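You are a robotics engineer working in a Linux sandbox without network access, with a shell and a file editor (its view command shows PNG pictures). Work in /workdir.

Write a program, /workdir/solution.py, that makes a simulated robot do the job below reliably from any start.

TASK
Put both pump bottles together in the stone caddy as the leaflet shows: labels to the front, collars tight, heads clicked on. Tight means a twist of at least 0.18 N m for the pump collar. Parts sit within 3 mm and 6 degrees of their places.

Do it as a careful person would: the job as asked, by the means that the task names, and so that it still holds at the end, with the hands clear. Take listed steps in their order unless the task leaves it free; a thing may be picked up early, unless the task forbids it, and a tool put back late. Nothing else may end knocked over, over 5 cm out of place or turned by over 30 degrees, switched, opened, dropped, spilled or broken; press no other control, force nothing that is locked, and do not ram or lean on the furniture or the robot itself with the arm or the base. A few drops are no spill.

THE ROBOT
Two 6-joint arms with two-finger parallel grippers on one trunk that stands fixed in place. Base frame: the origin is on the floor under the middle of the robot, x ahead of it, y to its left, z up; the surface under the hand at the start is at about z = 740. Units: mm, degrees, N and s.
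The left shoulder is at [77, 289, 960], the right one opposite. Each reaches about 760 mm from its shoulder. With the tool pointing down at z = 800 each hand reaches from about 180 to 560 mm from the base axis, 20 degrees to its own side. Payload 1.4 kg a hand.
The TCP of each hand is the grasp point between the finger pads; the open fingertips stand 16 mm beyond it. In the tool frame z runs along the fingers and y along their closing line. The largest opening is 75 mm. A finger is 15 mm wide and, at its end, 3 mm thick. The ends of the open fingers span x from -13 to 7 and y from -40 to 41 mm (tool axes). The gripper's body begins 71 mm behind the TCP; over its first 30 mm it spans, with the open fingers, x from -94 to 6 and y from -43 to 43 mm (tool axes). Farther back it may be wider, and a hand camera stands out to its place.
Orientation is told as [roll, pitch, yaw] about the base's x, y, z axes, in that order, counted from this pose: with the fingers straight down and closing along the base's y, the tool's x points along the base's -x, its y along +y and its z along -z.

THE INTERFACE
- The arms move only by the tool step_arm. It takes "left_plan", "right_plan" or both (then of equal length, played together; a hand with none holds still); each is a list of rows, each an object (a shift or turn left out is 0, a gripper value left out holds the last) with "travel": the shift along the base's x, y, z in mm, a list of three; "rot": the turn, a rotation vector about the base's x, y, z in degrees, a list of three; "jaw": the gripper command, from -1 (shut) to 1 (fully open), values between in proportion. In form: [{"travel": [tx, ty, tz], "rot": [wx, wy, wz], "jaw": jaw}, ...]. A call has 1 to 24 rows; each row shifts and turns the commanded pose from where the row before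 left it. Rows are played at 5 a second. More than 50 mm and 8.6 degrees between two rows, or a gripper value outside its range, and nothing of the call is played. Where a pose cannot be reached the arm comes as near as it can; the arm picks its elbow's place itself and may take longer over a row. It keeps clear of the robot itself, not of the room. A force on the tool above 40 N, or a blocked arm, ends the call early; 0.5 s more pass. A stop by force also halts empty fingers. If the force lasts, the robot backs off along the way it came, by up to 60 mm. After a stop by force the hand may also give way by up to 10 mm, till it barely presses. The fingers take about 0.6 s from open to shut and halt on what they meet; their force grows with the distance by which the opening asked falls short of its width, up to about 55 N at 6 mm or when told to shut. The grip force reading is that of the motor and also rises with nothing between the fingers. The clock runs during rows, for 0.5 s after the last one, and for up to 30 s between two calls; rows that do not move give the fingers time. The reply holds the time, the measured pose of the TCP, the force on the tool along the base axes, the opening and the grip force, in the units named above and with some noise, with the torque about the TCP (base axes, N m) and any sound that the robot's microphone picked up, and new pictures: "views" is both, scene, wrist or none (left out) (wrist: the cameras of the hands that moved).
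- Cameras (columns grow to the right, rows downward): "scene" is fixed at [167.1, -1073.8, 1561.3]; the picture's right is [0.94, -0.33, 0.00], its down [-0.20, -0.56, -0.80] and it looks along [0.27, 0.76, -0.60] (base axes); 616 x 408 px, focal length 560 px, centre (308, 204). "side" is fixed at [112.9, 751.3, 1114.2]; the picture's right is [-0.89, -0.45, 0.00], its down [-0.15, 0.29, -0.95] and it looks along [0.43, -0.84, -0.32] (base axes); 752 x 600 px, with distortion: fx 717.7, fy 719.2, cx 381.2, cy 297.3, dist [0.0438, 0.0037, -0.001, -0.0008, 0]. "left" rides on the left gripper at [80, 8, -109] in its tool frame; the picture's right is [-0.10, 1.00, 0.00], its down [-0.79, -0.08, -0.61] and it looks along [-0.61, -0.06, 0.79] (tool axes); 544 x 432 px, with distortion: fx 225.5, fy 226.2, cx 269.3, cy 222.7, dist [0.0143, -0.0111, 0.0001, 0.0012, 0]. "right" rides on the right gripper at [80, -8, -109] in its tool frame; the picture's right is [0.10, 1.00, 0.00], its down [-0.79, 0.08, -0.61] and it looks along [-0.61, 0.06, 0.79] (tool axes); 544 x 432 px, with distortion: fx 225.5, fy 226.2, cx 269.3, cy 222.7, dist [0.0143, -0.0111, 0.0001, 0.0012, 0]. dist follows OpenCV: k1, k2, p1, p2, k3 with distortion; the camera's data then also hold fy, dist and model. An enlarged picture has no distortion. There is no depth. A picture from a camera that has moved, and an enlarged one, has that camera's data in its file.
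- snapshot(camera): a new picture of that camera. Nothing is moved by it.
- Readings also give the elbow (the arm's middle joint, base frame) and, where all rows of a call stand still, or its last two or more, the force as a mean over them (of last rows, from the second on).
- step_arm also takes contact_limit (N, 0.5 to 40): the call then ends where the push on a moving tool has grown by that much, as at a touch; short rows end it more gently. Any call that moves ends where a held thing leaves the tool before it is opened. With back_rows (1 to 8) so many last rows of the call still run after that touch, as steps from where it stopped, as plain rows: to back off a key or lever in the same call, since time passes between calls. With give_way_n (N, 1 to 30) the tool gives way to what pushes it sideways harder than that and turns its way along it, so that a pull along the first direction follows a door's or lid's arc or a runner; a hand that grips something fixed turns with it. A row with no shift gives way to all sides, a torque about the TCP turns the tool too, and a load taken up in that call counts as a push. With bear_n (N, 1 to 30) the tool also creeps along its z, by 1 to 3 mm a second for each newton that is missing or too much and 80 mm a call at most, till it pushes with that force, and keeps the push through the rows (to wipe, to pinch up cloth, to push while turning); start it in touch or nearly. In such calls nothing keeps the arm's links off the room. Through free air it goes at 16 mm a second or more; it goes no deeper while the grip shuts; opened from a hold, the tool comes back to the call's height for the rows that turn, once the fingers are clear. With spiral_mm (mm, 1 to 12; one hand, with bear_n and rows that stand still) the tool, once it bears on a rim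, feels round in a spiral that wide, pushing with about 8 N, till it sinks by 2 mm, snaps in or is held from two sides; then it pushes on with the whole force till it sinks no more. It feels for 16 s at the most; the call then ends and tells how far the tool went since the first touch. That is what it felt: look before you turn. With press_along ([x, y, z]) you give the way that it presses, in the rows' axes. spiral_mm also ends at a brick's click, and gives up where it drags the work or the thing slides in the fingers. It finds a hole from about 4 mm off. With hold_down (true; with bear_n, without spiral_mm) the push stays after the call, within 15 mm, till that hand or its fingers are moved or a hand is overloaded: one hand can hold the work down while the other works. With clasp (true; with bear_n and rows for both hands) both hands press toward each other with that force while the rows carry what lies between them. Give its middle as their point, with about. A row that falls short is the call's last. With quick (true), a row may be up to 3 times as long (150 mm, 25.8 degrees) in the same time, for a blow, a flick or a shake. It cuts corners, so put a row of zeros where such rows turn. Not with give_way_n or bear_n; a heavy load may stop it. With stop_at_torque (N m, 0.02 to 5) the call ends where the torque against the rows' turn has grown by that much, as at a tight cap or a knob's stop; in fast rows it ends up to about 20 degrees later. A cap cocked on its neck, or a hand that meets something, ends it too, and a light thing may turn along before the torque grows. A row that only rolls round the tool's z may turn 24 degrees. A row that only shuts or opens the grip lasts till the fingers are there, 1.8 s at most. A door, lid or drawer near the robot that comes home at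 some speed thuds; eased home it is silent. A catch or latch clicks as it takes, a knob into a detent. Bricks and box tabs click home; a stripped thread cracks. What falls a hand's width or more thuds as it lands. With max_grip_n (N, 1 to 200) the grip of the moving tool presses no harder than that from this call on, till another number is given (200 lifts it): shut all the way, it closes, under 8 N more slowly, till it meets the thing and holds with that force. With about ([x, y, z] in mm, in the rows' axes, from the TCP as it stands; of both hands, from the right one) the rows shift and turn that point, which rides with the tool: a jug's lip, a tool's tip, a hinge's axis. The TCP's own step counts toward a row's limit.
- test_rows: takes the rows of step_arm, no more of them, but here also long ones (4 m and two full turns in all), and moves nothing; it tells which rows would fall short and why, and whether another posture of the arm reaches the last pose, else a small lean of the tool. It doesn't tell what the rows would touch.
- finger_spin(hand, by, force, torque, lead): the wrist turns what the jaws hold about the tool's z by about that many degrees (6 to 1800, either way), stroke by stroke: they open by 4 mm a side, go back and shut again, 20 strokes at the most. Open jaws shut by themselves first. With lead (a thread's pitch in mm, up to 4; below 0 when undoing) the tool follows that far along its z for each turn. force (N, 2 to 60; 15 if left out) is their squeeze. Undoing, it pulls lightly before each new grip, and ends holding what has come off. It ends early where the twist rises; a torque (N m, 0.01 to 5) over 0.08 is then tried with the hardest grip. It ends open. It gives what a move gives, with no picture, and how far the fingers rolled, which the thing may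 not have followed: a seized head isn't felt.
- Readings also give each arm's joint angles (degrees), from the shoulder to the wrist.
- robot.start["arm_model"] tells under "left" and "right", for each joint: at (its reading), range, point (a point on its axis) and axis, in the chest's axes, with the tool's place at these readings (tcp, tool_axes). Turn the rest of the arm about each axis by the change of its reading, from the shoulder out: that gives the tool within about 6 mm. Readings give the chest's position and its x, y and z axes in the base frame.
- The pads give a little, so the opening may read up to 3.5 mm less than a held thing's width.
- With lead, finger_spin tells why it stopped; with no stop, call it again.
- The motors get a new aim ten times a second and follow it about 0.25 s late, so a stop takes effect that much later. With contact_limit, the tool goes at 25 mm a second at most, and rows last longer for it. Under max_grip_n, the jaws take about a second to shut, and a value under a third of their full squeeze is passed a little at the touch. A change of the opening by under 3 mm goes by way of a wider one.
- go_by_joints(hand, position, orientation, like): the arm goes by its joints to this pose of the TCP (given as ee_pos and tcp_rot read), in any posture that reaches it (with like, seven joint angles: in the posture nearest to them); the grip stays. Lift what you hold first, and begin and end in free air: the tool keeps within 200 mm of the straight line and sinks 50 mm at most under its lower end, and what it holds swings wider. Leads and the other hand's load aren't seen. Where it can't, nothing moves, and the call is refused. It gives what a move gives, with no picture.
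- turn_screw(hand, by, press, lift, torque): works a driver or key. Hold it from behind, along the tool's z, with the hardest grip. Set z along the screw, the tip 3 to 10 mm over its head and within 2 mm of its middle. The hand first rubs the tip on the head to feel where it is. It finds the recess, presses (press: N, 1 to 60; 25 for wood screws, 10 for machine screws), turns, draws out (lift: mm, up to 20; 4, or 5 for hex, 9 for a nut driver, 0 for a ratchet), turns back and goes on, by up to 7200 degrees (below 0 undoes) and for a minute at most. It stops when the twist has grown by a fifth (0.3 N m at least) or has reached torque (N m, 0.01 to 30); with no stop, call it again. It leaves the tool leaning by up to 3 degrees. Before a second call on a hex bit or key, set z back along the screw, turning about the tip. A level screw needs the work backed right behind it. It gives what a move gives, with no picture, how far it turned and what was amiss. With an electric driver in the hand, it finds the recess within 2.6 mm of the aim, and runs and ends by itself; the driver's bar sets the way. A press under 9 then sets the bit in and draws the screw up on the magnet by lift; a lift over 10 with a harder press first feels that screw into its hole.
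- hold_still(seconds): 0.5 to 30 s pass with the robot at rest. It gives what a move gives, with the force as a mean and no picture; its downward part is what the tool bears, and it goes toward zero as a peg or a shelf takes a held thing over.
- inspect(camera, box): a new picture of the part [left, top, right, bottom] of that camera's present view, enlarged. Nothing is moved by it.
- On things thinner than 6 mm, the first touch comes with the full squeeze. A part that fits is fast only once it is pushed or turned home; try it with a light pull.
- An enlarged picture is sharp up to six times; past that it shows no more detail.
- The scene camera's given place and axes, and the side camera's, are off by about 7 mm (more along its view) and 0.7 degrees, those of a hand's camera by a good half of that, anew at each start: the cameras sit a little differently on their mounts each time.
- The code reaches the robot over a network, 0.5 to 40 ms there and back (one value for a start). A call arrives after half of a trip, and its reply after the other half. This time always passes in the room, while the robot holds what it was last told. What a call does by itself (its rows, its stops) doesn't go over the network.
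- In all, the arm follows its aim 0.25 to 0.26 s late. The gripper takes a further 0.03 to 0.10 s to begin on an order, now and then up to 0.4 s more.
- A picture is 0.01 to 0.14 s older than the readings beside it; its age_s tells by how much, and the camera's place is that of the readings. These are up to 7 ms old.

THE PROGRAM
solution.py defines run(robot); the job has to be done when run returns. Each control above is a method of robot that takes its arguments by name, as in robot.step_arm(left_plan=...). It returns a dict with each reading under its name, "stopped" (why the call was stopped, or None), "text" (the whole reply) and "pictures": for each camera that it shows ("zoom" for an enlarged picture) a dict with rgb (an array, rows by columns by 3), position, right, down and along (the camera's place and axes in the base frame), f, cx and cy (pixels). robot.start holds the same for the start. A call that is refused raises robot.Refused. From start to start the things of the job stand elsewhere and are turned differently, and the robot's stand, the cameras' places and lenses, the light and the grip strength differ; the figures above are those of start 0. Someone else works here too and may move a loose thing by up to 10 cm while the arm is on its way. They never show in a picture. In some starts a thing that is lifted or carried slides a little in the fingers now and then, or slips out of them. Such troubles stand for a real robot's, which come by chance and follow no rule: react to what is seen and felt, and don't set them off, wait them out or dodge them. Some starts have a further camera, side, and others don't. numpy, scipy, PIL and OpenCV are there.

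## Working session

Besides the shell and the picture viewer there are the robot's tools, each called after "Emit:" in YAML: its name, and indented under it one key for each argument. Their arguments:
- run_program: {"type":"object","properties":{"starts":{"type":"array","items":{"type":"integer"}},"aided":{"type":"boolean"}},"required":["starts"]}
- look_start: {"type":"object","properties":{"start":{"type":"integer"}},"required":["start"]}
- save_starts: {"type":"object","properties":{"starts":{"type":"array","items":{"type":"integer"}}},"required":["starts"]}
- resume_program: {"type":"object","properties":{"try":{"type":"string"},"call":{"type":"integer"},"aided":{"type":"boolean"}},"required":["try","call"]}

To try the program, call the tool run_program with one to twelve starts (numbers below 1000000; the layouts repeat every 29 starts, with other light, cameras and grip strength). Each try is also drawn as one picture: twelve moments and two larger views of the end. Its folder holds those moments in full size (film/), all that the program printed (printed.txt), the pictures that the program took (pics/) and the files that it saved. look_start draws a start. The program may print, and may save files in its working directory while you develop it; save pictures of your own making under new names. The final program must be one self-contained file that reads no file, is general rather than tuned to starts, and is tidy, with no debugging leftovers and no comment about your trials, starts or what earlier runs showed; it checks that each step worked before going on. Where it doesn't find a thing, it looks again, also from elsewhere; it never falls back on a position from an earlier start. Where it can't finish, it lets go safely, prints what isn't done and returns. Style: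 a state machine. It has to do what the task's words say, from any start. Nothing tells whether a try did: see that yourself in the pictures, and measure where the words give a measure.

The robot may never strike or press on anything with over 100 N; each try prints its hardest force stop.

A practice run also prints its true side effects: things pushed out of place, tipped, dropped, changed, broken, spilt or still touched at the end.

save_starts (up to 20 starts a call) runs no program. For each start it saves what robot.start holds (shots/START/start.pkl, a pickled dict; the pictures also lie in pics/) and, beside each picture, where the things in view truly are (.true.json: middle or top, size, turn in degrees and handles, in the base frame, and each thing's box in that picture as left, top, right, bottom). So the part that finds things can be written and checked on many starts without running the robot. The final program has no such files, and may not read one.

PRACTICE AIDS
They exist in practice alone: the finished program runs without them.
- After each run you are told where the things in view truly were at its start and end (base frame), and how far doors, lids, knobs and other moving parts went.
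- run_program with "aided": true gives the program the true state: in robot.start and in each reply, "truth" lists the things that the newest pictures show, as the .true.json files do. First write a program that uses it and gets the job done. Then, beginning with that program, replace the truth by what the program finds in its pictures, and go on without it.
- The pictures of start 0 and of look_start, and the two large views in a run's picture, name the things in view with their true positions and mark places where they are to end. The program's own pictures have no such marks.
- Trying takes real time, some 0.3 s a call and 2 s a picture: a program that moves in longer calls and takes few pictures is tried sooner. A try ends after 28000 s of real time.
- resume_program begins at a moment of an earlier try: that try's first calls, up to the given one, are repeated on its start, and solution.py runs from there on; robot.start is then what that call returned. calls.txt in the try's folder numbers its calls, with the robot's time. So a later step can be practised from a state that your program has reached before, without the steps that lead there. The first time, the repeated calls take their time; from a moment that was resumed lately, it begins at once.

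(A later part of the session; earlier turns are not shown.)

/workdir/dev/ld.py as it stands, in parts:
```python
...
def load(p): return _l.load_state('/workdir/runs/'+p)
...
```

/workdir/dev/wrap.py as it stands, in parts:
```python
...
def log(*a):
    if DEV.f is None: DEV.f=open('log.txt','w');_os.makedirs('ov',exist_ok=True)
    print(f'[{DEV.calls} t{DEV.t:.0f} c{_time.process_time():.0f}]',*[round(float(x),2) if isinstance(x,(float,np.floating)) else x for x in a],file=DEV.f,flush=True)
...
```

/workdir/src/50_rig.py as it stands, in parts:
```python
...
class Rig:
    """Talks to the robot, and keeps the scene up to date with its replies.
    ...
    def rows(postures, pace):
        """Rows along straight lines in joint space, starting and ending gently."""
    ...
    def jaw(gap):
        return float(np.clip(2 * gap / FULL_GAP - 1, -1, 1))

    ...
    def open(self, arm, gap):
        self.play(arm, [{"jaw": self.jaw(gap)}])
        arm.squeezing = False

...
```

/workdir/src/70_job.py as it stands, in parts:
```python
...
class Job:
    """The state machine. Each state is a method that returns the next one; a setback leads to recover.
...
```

```bash
cd /workdir; grep -l "held thing left" runs/*/log.txt; for f in $(grep -l "held thing left" runs/02[3-9]*/log.txt); do echo $f; grep -B6 -A3 "held thing left" $f | sed -E 's/(left|right) joints allow a turn about the tool.s z of: \[[^]]*\]//; s/stops so far: [0-9]+, the hardest at [0-9]+ N//; s/ +/ /g' | cut -c1-260 | head -14; done
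```

```text
runs/007_start0/log.txt
runs/025_start15/log.txt
runs/025_start17/log.txt
runs/025_start18/log.txt
runs/026_start6/log.txt
runs/025_start15/log.txt
[181 t148 c38] fit 107 right stand m0.99 s0.93 x0 step [-0. 0.2 -0.2 0. 0. -0.1] scale 2.6
[181 t148 c38] stand at [ 563.9 -607.5 778. ] tilt 0.2 yaw 91.3 TRUE d=[ 2.9 -8.5 0. ] tilt 0 yaw -89.0
[182 t149 c38] right 1 rows [ 0.4 -0.1 -3. ] -> [ 557.7 -601.7 818.1] F [ 0.3 -0.5 1.4] T [0.03, 0.08, -0.07] gap 67.0 0.2 
[182 t149 c38] == grasp
[183 t151 c38] right 1 rows [0 0 0] {'max_grip_n': 200} -> [ 561.3 -601.9 821.2] F [ 3.6 -2.1 3.4] T [0.27, 0.25, -0.02] gap 49.9 54.5 
[184 t152 c38] right 5 rows [ 8.2 -4. 11.9] -> [ 561. -603.2 823.1] F [ 4.5 -4.4 -2.7] T [0.16, 0.07, 0.01] gap 49.4 54.0 
[185 t154 c38] right 4 rows [-0. 0.8 39.9] -> [ 565.4 -605.7 852.9] F [ 1.7 -0.4 1.2] T [0.05, 0.06, 0.07] gap 0.0 41.9 STOP stopped in row 4 (right hand): the held thing left the tool; the commanded pose is now the measured one | stopped in row 4 (right hand)
[185 t154 c38] SETBACK grasp the right arm was stopped: stopped in row 4 (right hand): the held thing left the tool; the commanded pose is now the measured one
[185 t154 c38] == recover
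[186 t154 c38] right 1 rows [0 0 0] -> [ 565.4 -605.6 853. ] F [-0.3 0. 0.2] T [0.0, 0.0, 0.03] gap 0.0 41.9 
[187 t155 c38] right 1 rows [0 0 0] -> [ 565.2 -605.7 852.8] F [-0.1 -0.1 1.1] T [0.03, 0.01, 0.01] gap 40.0 0.1 
runs/025_start17/log.txt
[161 t147 c36] right 1 rows [0 0 0] {'max_grip_n': 50} -> [613.6 15.6 771.9] F [-0.8 0.3 -0.5] T [0.06, -0.04, 0.01] gap 31.3 49.7 
[162 t148 c36] right 4 rows [ 0.3 -0.4 40. ] -> [614.4 15.4 811.4] F [10.4 4.7 -2.2] T [-0.02, -0.01, 0.0] gap 31.3 49.6 
[163 t148 c36] fit 121 right barrel m1.00 s0.77 x1 step [ 3.3 0.6 -0.2 0.5 -1.8 -0.2] scale 4.9
[163 t148 c36] barrel at [644.5 57.1 791.6] tilt 84.6 yaw -30.0 TRUE d=[5.5 2.1 1.6] tilt 83 yaw -30.0
[163 t148 c36] == carry
[164 t154 c36] right 24 rows [ 19. -412.4 162.8] -> [ 631.5 -398.8 973.9] F [ 6.7 -1.4 0.2] T [0.0, 0.08, -0.08] gap 0.0 39.0 | heard: thud
[165 t154 c36] right 10 rows [-218.4 -72.4 -168.7] -> [ 630.3 -399.9 971.5] F [-0.7 -0.2 -1.3] T [0.01, -0.02, 0.0] gap 0.0 38.8 STOP stopped in row 2 (right hand): the held thing left the tool; the commanded pose is now the measured one | stopped in row 2 (ri
[165 t154 c36] SETBACK carry the right arm was stopped: stopped in row 2 (right hand): the held thing left the tool; the commanded pose is now the measured one
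[165 t154 c36] == recover
[166 t155 c36] right 1 rows [0 0 0] -> [ 630.3 -399.8 971.5] F [-1.9 0.2 -1.5] T [0.02, 0.01, 0.01] gap 0.0 38.2 
[167 t156 c36] right 1 rows [0 0 0] -> [ 630.6 -400.8 973.2] F [-3.7 0.4 -1.1] T [-0.04, 0.0, -0.01] gap 40.1 0.1 
runs/025_start18/log.txt
[235 t195 c45] == grasp
[236 t196 c45] right 1 rows [0 0 0] {'max_grip_n': 50} -> [ 560.1 -357.7 763.5] F [-5. 0.1 0.9] T [0.02, 0.05, 0.02] gap 30.9 54.7 
[237 t197 c45] right 4 rows [-4.2 -0.1 39.8] -> [ 556. -358.2 800.5] F [ 2.9 0.9 -1.3] T [0.01, -0.04, 0.04] gap 30.9 55.4 
[238 t197 c45] fit 126 right barrel m0.78 s0.93 x1 step [ 2.3 -1.3 -0.6 -0.7 -1.6 0.3] scale 3.2
[238 t197 c45] barrel at [ 553.8 -403.9 788.3] tilt 82.7 yaw 178.3 TRUE d=[3.8 1.1 0.3] tilt 83 yaw 178.0
[238 t197 c45] == carry
[239 t199 c45] right 22 rows [ 48.3 392.5 163.3] -> [ 590.8 -292.3 854.3] F [2.2 1.8 0.3] T [0.03, 0.0, -0.01] gap 0.0 39.5 STOP stopped in row 7 (right hand): the held thing left the tool; the commanded pose is now the measured one | stopped in row 7 (right h
[239 t199 c45] SETBACK carry the right arm was stopped: stopped in row 7 (right hand): the held thing left the tool; the commanded pose is now the measured one
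[239 t199 c45] == recover
[240 t200 c45] right 1 rows [0 0 0] -> [ 590. -292.5 852.9] F [1.7 0.8 0.8] T [-0.01, 0.08, 0.06] gap 0.0 39.7 
[241 t201 c45] right 1 rows [0 0 0] -> [ 589.9 -292.6 852.8] F [ 0.5 -0.8 -0.1] T [0.01, 0.01, 0.01] gap 39.8 0.0 
runs/026_start6/log.txt
[147 t120 c28] right 1 rows [0 0 0] {'max_grip_n': 200} -> [ 418.7 -318.3 821.5] F [-2. 0.3 0.9] T [-0.01, -0.02, 0.02] gap 47.9 52.0 
[148 t122 c28] right 3 rows [ 6. -0.2 4.1] -> [ 418.6 -318.7 822.4] F [-2.4 0.4 -3.1] T [0.01, 0.04, 0.01] gap 47.9 51.9 
[149 t123 c28] right 4 rows [-0.1 -0.2 39.8] -> [ 417.8 -318.9 860.3] F [ 0.6 0.2 -6.5] T [0.02, -0.03, 0.02] gap 47.9 52.3 
[150 t123 c28] fit 87 right stand m0.98 s0.87 x1 step [-0.1 -1.8 0.9 -0.6 0.1 0.1] scale 2.4
[150 t123 c28] stand at [ 420.5 -312.5 817.4] tilt 0.6 yaw 90.2 TRUE d=[-0.5 5.5 1.4] tilt 0 yaw -90.0
[150 t123 c28] == carry
[151 t125 c28] right 9 rows [201.3 0.8 2.5] -> [ 574.3 -321.5 900.4] F [ 4.7 -0.9 0.7] T [0.03, -0.02, 0.03] gap 0.2 40.4 STOP stopped in row 8 (right hand): the held thing left the tool; the commanded pose is now the measured one | stopped in row 8 (right han
[151 t125 c28] SETBACK carry the right arm was stopped: stopped in row 8 (right hand): the held thing left the tool; the commanded pose is now the measured one
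[151 t125 c28] == recover
[152 t126 c28] right 1 rows [0 0 0] -> [ 574.1 -321.6 900.2] F [2.6 0.6 0.4] T [0.0, 0.02, 0.01] gap 0.2 40.8 
[153 t127 c28] right 1 rows [0 0 0] -> [ 574. -321.7 900.5] F [-0.8 0.3 -0.6] T [0.04, 0.01, -0.06] gap 11.8 0.1 
```

```bash
cd /workdir; cat src/45_scene.py src/60_find.py
```

```text
# ---------------------------------------------------------------------------- the scene

BOTTLES = ("amber", "green")
PUMP_PARTS = ("barrel", "spring", "piston", "collar", "head")
DARK_KINDS = ("caddy", "collar", "head")
KIT = Counter(("leaflet", "caddy", "stand") + BOTTLES + 2 * PUMP_PARTS)
TRUNK = (np.eye(4), [Block(160, 500, 0, 0, 850)])
FINISHED_BOTTLE = BOTTLE_BLOCKS + [post(21, 96, 170)]
POCKET_FLOOR = 8.0
FULL_TRUST = 3


class Scene:
    """The arms, the cameras and the things, with what hides or blocks what."""

    def __init__(self, start):
        self.belief = belief = Belief()
        self.arms = [Arm(belief, name, start) for name in HANDS]
        self.fixed_cameras = [Camera(belief, None, camera_pose(data), (6, 6, 12, 0.6, 0.6, 0.6), name, data)
                              for name, data in start["pictures"].items() if name in ("scene", "side")]
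        self.things, self.stand_home = [], None
        self.pockets = {side: Frame(belief, None, shift(x=POCKET_X[side], z=POCKET_FLOOR), np.zeros(6))
                        for side in BOTTLES}

    def enlist(self, kind):
        self.things.append(Thing(self.belief, kind))
        return self.things[-1]

    def anchor(self):
        """Ties the pockets to the caddy, and notes where the stand belongs once it is found."""
        for pocket in self.pockets.values():
            pocket.parent = self.best("caddy") or pocket.parent
        stand = self.best("stand")
        if stand and stand.trust > 1 and not self.stand_home:
            self.stand_home = Frame(self.belief, stand, np.eye(4), np.zeros(6))
            self.stand_home.attach(None)

    def known(self, *kinds):
        """The things whose place is known, the most trusted first."""
        return sorted((thing for thing in self.things if thing.trust > 0 and (thing.kind in kinds or not kinds)),
                      key=lambda thing: -thing.trust)

    def best(self, kind):
        return next(iter(self.known(kind)), None)

    def unread(self):
        """The things whose lettered side is not yet known."""
        return [thing for thing in self.known() if len(thing.fronts) > 1 and thing is self.best(thing.kind)]

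    def loose(self, *kinds):
        return [thing for thing in self.known(*kinds or ("stand",) + BOTTLES + PUMP_PARTS) if thing.parent is None]

    def lost(self, *kinds):
        return [thing for thing in self.things if thing.trust <= 0 and thing.kind in kinds]

    def missing(self):
        return KIT - Counter(thing.kind for thing in self.known())

    def stand_goal(self):
        """The pose to which the stand has to go back; None if it is there."""
        stand = self.best("stand")
        if not (stand and self.stand_home):
            return None
        home = self.stand_home.pose
        home = home @ spin(Z, 180 * (angle(home[:3, X], stand.pose[:3, X]) > 90))
        return home if norm(unscrew(inv(home) @ stand.pose)) > 22 else None

    def other(self, arm):
        return self.arms[arm is self.arms[0]]

    def occlusion(self, camera, kind, place, ignore):
        """A test of which points of a thing at this place, given in the camera's frame, cannot be made out.

        The outline of a dark thing is lost in front of other dark things as well as behind them.
        """
        back = inv(camera.pose)
        middle = apply(back, place)
        dark = kind in DARK_KINDS
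        covers = [(other.shape, other.pose, 1.0, dark and other.kind in DARK_KINDS)
                  for other in self.known() if other not in ignore]
        balls = np.zeros((0, 4))
        for arm in self.arms:
            covers += [(shape, placed, 1.0 if camera is arm.camera else 3.0, dark) for shape, placed in arm.outlines()]
            if camera is not arm.camera:
                covers.append((CAMERA_SHAPE, arm.tool.pose, 0.0, dark))
                balls = np.vstack([balls, place_balls(back, arm.link_balls(arm.joints))])
        near = []
        for shape, placed, grow, behind in covers:
            centre = apply(back @ placed, shape.middle)
            size = sum(math.asin(min(1, radius / norm(place))) for radius, place
                       in ((shape.radius, centre), (SHAPES[kind].radius + 20, middle)))
            if angle(centre, middle) * DEG < size:
                near.append((shape, inv(back @ placed), grow, 3 * behind))

        def hidden(points, outer=True):
            reach = np.clip(points @ balls[:, :3].T / (points * points).sum(1, keepdims=True), 0, 1)
            result = (norm(reach[..., None] * points[:, None] - balls[:, :3], axis=2) < balls[:, 3]).any(1)
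            for shape, into, grow, beyond in near:
                result |= shape.hides(into[:3, 3], apply(into, (1 + beyond * outer) * points), grow)
            return result

        return hidden

    def obstacles(self, ignore=()):
        return [TRUNK] + [(thing.pose, thing.blocks) for thing in self.known() if thing not in ignore]

    def lasting(self):
        """The obstacles that are there to stay, now or later."""
        reserved = [(pocket, FINISHED_BOTTLE) for pocket in self.pockets.values()] + [(self.stand_home, BLOCKS["stand"])]
        reserved += [(thing, thing.blocks) for thing in self.known("leaflet", "caddy")]
        return [TRUNK] + [(frame.pose, blocks) for frame, blocks in reserved if frame]

    @staticmethod
    def distances(balls, obstacles, table=TABLE):
        """The distance of each ball to the table or the nearest obstacle, as far as that is under 40 mm."""
        flat = balls.reshape(-1, 4)
        points, radii = np.ascontiguousarray(flat[:, :3]), flat[:, 3]
        room = points[:, 2] - table - radii
        squares = (points * points).sum(1)
        for placed, blocks in obstacles:
            size = max(norm([b.half_x, b.half_y + abs(b.y), max(b.top, -b.foot)]) for b in blocks)
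            origin = placed[:3, 3]
            near = np.flatnonzero(squares - 2 * points @ origin + origin @ origin < (size + 40 + radii) ** 2)
            if len(near):
                local = apply(inv(placed), points[near])
                for block in blocks:
                    room[near] = np.minimum(room[near], block_distance(local, block) - radii[near])
        return room.reshape(balls.shape[:-1])


# ---------------------------------------------------------------------------- searching

WORK_AREA = np.array([[245.0, -740.0], [900.0, 450.0]])
CELLS = box(range(260, 800, 20), range(-700, 441, 20), [TABLE + 12])
LEAFLET_PLACES = box(range(560, 900, 6), range(-420, 320, 6), [TABLE])
LEAFLET_ATTITUDES = spin(Z, np.arange(-112, -67, 2.0)) @ spin(X, -30)

# The tone of each kind, and the range of its lightness against the table.
LOOKS = {
    "caddy": ("grey", -1.5, -0.25), "stand": ("warm", -2, 0.2), "amber": ("warm", -2, 0.2), "green": ("green", -2.5, 0),
    "barrel": ("grey", -0.35, 1), "spring": ("grey", -0.9, -0.1), "piston": ("blue", -2, 0.2),
    "collar": ("grey", -3, -0.7), "head": ("grey", -3, -0.7),
}
Guess = namedtuple("Guess", "value kind placed")


def patch(xs, ys, zs):
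    """A grid of points, half a millimetre apart, on a face."""
    axes = [np.arange(low, high + 0.1, 0.5) for low, high in (xs, ys, zs)]
    return np.stack(np.meshgrid(*axes, indexing="ij"), -1).squeeze()


# Where a thing is lettered, the normal of that face, and the turns after which its outline is the same.
Lettering = namedtuple("Lettering", "points normal turns")
LETTERING = {"caddy": Lettering(patch((-80, 80), (-41, -33), (31, 31)), UP, (0, 180)),
             **dict.fromkeys(BOTTLES, Lettering(patch((-12, 12), (-25, -25), (46, 71)), (0, -1, 0), (0, 90, 180, 270)))}


class Finder:
    """Finds things by their colour against the table, and tells them apart by their outline.

    Unseen is, for each cell of the table, the chance that a thing there has been overlooked.
    """

    def __init__(self, eyes):
        self.eyes, self.rig, self.scene, self.belief = eyes, eyes.rig, eyes.scene, eyes.belief
        self.leaflet = self.scene.enlist("leaflet")
        self.leaflet_votes = np.zeros((len(LEAFLET_ATTITUDES), len(LEAFLET_PLACES)))
        self.unseen = np.ones(len(CELLS))

    def likeliest(self, lost):
        """Where to look next: a free cell that is little seen, near the other things or where one was lost."""
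        def nearness(things):
            return np.max([np.exp(-(norm((CELLS - thing.middle)[:, :2], axis=1) / 170) ** 4) for thing in things], 0)

        across, behind, _ = apply(inv(self.leaflet.pose), CELLS).T
        free = self.scene.distances(np.c_[CELLS, np.full(len(CELLS), 10)], self.scene.obstacles()) > 0
        odds = nearness(self.scene.known()) + (4 * nearness(lost) if lost else 0)
        odds *= self.unseen * free * ((behind < 0) | (abs(across) > 230))
        neighbours = norm(CELLS[:, None] - CELLS, axis=2) < 45
        best = np.argmax(odds * (neighbours @ odds))
        self.unseen[neighbours[best]] /= 2
        return CELLS[best]

    def scan(self, wide):
        """Checks the known things in a wide picture, and looks closely at whatever else is on the table."""
        camera = wide.camera
        ground = wide.on_level(np.indices(wide.smooth.shape[:2]).T.swapaxes(0, 1)[..., ::-1], TABLE + 10)
        scales = wide.f / apply(inv(camera.pose), ground)[..., 2].clip(40)
        area = ((ground[..., :2] > WORK_AREA[0]) & (ground[..., :2] < WORK_AREA[1])).all(-1)
        table = area & ~self.cover(wide, self.scene.known())
        if table.sum() < 2000:
            return
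        cells = wide.project(CELLS)
        self.unseen *= 1 - wide.showing(table * np.minimum(scales, 0.8)).sample(cells[None])[0] * wide.holds(cells, 15)
        tones, light = wide.tones(table)
        coloured = np.any(list(tones.values()), axis=0)
        tones["grey"] |= ~coloured & (morph(light, cv2.MORPH_BLACKHAT, 20 * np.median(scales[table])) > 0.2)
        for tone in ("warm", "green", "blue"):
            rim = morph(tones[tone], cv2.MORPH_DILATE, 7) & tones["grey"]
            tones[tone], tones["grey"] = tones[tone] | rim, tones["grey"] & ~rim
        bare = area & ~morph(coloured | tones["grey"], cv2.MORPH_DILATE, 3) & (light > -0.5)
        unchecked = [thing for thing in self.scene.known(*LOOKS) if thing.parent is None]
        for _ in range(30):
            for thing in [thing for thing in unchecked if self.eyes.doubt(camera, thing) < 5]:
                unchecked.remove(thing)
                self.check(wide, tones, thing)
            cover = self.cover(wide, [thing for thing in self.scene.known() if thing not in unchecked])
            blobs = [(size, tone, blob) for tone, mask in tones.items()
                     for size, blob in self.blobs(mask & area, bare, cover, scales)]
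            if not blobs:
                break
            _, tone, blob = max(blobs, key=lambda each: each[0])
            picture = self.rig.picture(camera, ground[blob], 18)
            guesses = self.guesses(picture, wide, tone, blob, bare & table, cover) if picture else []
            if not any(self.adopt(picture, guess, unchecked) for guess in guesses[:2]):
                area &= ~blob
        self.scene.anchor()

    def cover(self, picture, things):
        """The part of the picture that the arms and these things fill."""
        mask = np.zeros(picture.smooth.shape[:2], np.uint8)
        for thing in things:
            mask |= picture.silhouette(thing.shape, thing.pose, 4 + 3 * thing.shape.rough)
        for arm in self.scene.arms:
            own = picture.camera is arm.camera
            for shape, placed in arm.outlines():
                mask |= picture.silhouette(shape, placed, 3 if own else 15)
            for *centre, radius in [] if own else place_balls(inv(picture.camera.pose), arm.balls(arm.joints, arm.gap)):
                if centre[2] > 60:
                    cv2.circle(mask, picture.pixels(np.array(centre)).astype(int).tolist(),
                               int((radius + 10) * picture.f / centre[2]), 1, -1)
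        return mask > 0

    @staticmethod
    def blobs(mask, table, cover, scales):
        """The patches of the mask that have the bulk of a thing and table around them, with their area."""
        _, labels = cv2.connectedComponents(morph(mask & ~cover, cv2.MORPH_CLOSE, 3).astype(np.uint8))
        sizes = np.bincount(labels.ravel(), (scales ** -2.0).ravel())
        thick = cv2.distanceTransform((labels > 0).astype(np.uint8), cv2.DIST_L2, 3) > np.maximum(4.5 * scales, 1.5)
        for label in np.unique(labels[thick]):
            blob = labels == label
            around = morph(blob, cv2.MORPH_DILATE, 9) & ~morph(blob, cv2.MORPH_DILATE, 5)
            if sizes[label] < 45000 and (around & table & ~cover).sum() > 0.15 * around.sum() + 0.35 * (around & ~cover).sum():
                yield sizes[label], blob

    def guesses(self, picture, wide, tone, blob, bare, cover):
        """What the patch may be and how it would lie, the best guess first."""
        middle = np.argwhere(blob).mean(0)[::-1]
        scale = picture.scale_at(wide.on_level(middle, TABLE + 20))
        factor = min(1.0, 1 / scale)
        small = picture.reduced(factor)
        near, bare, cover = (small.adopt(wide, mask) for mask in (blob, bare, cover))
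        if not bare.any():
            return []
        tones, light = small.tones(bare)
        unsure = cover | np.any([mask for name, mask in tones.items() if name != tone], axis=0)
        found = []
        for kind, (own_tone, darkest, lightest) in LOOKS.items():
            shape = SHAPES[kind]
            if own_tone != tone:
                continue
            mask = picture.coils(scale).reduced(factor).smooth > 0.5 if kind == "spring" else tones[tone]
            mask = morph(mask, cv2.MORPH_CLOSE, 4)
            evidence = np.where(unsure | (mask & ~morph(near, cv2.MORPH_DILATE, 16)), -0.15, 2.0 * mask - 1)
            options = []
            for down in RESTS[kind] if self.scene.lost(kind) else RESTS[kind][:1]:
                for turn in range(0, 360, 10):
                    attitude = spin(Z, turn) @ pose(swing(down, -UP))
                    value, placed = self.match(small, evidence, kind, attitude, wide, middle)
                    options.append(Guess(value * (1 if down is RESTS[kind][0] else 0.97), kind, placed))
            best = max(options, key=lambda guess: guess.value)
            inside = small.silhouette(shape, best.placed)
            shown = inside & ~unsure
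            if best.value > 0.4 * inside.sum() > 0 and mask[shown].mean() > 0.65 and darkest < np.median(light[shown]) < lightest:
                found.append(best)
        return sorted(found, key=lambda guess: -guess.value)

    @staticmethod
    def match(picture, evidence, kind, attitude, wide, pixel):
        """Slides a thing over the table, from the ray through a pixel of the wide picture, to the most evidence."""
        shape = SHAPES[kind]
        height = apply(resting(kind, attitude, np.zeros(2)), shape.middle)[2]
        middle = wide.on_level(pixel, height)
        inside = picture.silhouette(shape, resting(kind, attitude, middle))
        outside = morph(inside, cv2.MORPH_DILATE, 7)
        left, top, width, high = cv2.boundingRect(outside.astype(np.uint8))
        if not width:
            return 0.0, resting(kind, attitude, middle)
        template = (1.5 * inside - 0.5 * outside)[top:top + high, left:left + width]
        values = cv2.matchTemplate(evidence.astype(np.float32), template.astype(np.float32), cv2.TM_CCORR)
        _, value, _, corner = cv2.minMaxLoc(values)
        return value, resting(kind, attitude, picture.on_level(picture.project(middle) + corner - (left, top), height))

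    def adopt(self, picture, guess, unchecked):
        """Takes a guess for true if its edges bear it out: as a known thing seen anew, a lost one, or a new one."""
        camera, shape = picture.camera, SHAPES[guess.kind]
        middle = apply(guess.placed, shape.middle)
        carry = carried(inv(shift(*middle)) @ guess.placed)
        slack = math.sqrt(np.trace(self.belief.spread(None, camera)[3:, 3:]))
        spread = carry @ variances((2, 2, 2, slack, slack, 5)) @ carry.T
        along = carry[:, :3] @ (middle - camera.pose[:3, 3]) * (0.01 + 0.015 * slack)
        placed = inv(camera.pose) @ guess.placed
        fit = Fit(picture, shape, placed, spread + np.outer(along, along),
                  self.scene.occlusion(camera, guess.kind, middle, unchecked)).best()
        if fit.match < 0.65 or fit.share < 0.45:
            return False
        twins = [thing for thing in unchecked if thing.kind == guess.kind
                 and norm(thing.middle - middle) < 10 + 4 * self.eyes.doubt(camera, thing)]
        thing = min(twins or self.scene.lost(guess.kind) or [self.scene.enlist(guess.kind)],
                    key=lambda each: norm(each.middle - middle))
        placed = placed @ screw(fit.step)
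        if twins:
            unchecked.remove(thing)
            turn = heading((inv(camera.pose @ placed) @ thing.pose)[:3, X])
            placed = placed @ spin(Z, turn)
        else:
            thing.put(None, resting(guess.kind, spin(Z, rotvec(camera.pose @ placed @ inv(guess.placed))[2]) @ guess.placed,
                                    middle), (40, 40, 0.3, 0.3, 0.3, 8))
            thing.trust, thing.fronts = 0, list(LETTERING[guess.kind].turns) if guess.kind in LETTERING else [0]
        self.belief.expect(camera, thing, placed, (1.5, 1.5, 0.03 * norm(placed[:3, 3]), 90, 90, 90),
                           pose(swing(UP, inv(placed)[:3, 3] - shape.middle), shape.middle))
        thing.trust = min(thing.trust + 1, FULL_TRUST)
        if self.eyes.sight(picture, thing):
            self.read_front(picture, thing)
        return True

    def check(self, wide, tones, thing):
        """Looks closely at a thing unless it is well known and its colour still shows where it should."""
        shown = wide.silhouette(thing.shape, thing.pose) & ~self.cover(wide, set(self.scene.known()) - {thing})
        if shown.sum() < 25:
            return
        if thing.trust >= FULL_TRUST and len(thing.fronts) == 1 and tones[LOOKS[thing.kind][0]][shown].mean() > 0.5:
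            return
        picture = self.eyes.close_up(wide.camera, [thing], 0.4)
        seen = picture and self.eyes.sight(picture, thing)
        if seen:
            thing.trust = min(thing.trust + 1, FULL_TRUST)
            self.read_front(picture, thing)
        elif seen is False:
            thing.trust -= 1 if tones[LOOKS[thing.kind][0]][shown].mean() > 0.15 else FULL_TRUST

    def read_front(self, picture, thing):
        """Narrows down which side of the thing is lettered, and turns its frame to match."""
        for turn in list(thing.fronts):
            if len(thing.fronts) == 1:
                break
            share = self.letters(picture, thing, turn)
            if share > 0.16:
                thing.fronts = [turn]
            elif share < 0.04 and thing.kind in BOTTLES:
                thing.fronts.remove(turn)
        if len(thing.fronts) == 1:
            thing.turn_frame(thing.fronts.pop())
            thing.fronts = [0]

    def letters(self, picture, thing, turn=0):
        """The share of light strokes where the letters would be after this turn; not a number if that is hidden."""
        lettering = LETTERING[thing.kind]
        placed = inv(picture.camera.pose) @ thing.pose @ spin(Z, turn)
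        local = apply(placed, lettering.points)
        pixels, few = picture.pixels(local), local[::8, ::8].reshape(-1, 3)
        hidden = self.scene.occlusion(picture.camera, thing.kind, thing.middle, [thing])
        if angle(-few.mean(0), placed[:3, :3] @ lettering.normal) > 75 or picture.scale_at(thing.middle) < 1.2 \
                or not picture.holds(pixels).all() or hidden(few).mean() > 0.1:
            return math.nan
        return (morph(np.log(picture.sample(pixels).mean(2) + BLACK_LEVEL), cv2.MORPH_TOPHAT, 11) > 0.12).mean()

    def place_leaflet(self, wide):
        """Votes for the places where the leaflet's outline would have edges on it and print within."""
        steps = np.linspace(0.03, 0.97, 16)
        sides = [(np.c_[420 * steps - 210, 0 * steps, 0 * steps + z], (0, 0, way)) for z, way in ((9, -1), (307, 1))]
        sides += [(np.c_[0 * steps + 210 * way, 0 * steps, 307 * steps], (way, 0, 0)) for way in (-1, 1)]
        inner, outer = (np.vstack([points + step * np.array(way) for points, way in sides]) for step in (-7, 7))
        face = box(range(-180, 181, 45), [0], range(40, 281, 40))
        light = np.log(wide.smooth[..., 2] + BLACK_LEVEL)
        printed = cv2.blur((morph(light, cv2.MORPH_BLACKHAT, 7) > 0.15).astype(np.float32), (15, 15))
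        shown = 1 - self.cover(wide, self.scene.known(*LOOKS)).astype(np.float32)
        layers = wide.showing(cv2.merge([morph(light, cv2.MORPH_CLOSE, 3), np.minimum(10 * printed, 1), shown]))
        for attitude, votes in zip(LEAFLET_ATTITUDES, self.leaflet_votes):
            pixels = [wide.project(LEAFLET_PLACES[:, None] + apply(attitude, points)) for points in (inner, outer, face)]
            within, without, sheet = (layers.sample(each) * wide.holds(each)[..., None] for each in pixels)
            step = (within - without)[..., 0]
            edges = np.clip(np.maximum(step, -0.3 * step) / 0.15, 0, 1) * within[..., 2] * without[..., 2]
            votes += (edges.mean(1) * (sheet[..., 1] * sheet[..., 2]).mean(1)) ** 2
        turn, place = np.unravel_index(self.leaflet_votes.argmax(), self.leaflet_votes.shape)
        self.leaflet.local, self.leaflet.trust = shift(*LEAFLET_PLACES[place]) @ LEAFLET_ATTITUDES[turn], FULL_TRUST
```

```bash
cd /workdir; cat > dev/fault.py <<'EOF'
import json as _json
_START=_os.getcwd().split('start')[-1]
_FAULTS=_json.load(open('/workdir/dev/faults.json')).get(_START,[])
_carry=Job.carry;_play=Rig.play
class _F: armed=None
def _fcarry(self):
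    _F.armed=next((f for f in _FAULTS if f[0]==self.move.thing.kind),None) if self.move.goal is not None else None
    try: return _carry(self)
    finally: _F.armed=None
_fcarry.__name__='carry';Job.carry=_fcarry
def _fplay(self,arm,rows,**o):
    f=_F.armed
    if not (f and arm.held): return _play(self,arm,rows,**o)
    _FAULTS.remove(f);_F.armed=None
    n=max(1,int(len(rows)*f[1]));rows=[dict(r) for r in rows[:n]]
    if len(rows)>1: _play(self,arm,rows[:-1])
    rows[-1]['jaw']=self.jaw(arm.gap+12)
    _play(self,arm,rows[-1:]+[{},{},{}]);_play(self,arm,[{'jaw':-1.0}]);arm.aim=arm.joints
    log('FAULT',f,'at',arm.held.middle)
    return 'the held thing left the tool (injected)'
Rig.play=_fplay
EOF
cat > dev/faults.json <<'EOF'
{"1000":[["amber",0.3],["spring",0.4]],
"1001":[["green",0.5],["piston",0.3]],
"1002":[["amber",0.7],["collar",0.4]],
"1003":[["green",0.2],["head",0.4]],
"1004":[["barrel",0.5],["head",0.7]],
"1005":[["barrel",0.8],["collar",0.7]],
"1006":[["spring",0.6],["piston",0.7]],
"1007":[["green",0.9],["spring",0.2]],
"1008":[["piston",0.5],["collar",0.2],["head",0.2]],
"1009":[["barrel",0.3],["spring",0.85],["head",0.55]]}
EOF
dev/B dev/fault.py
```

```text
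2654 lines
```

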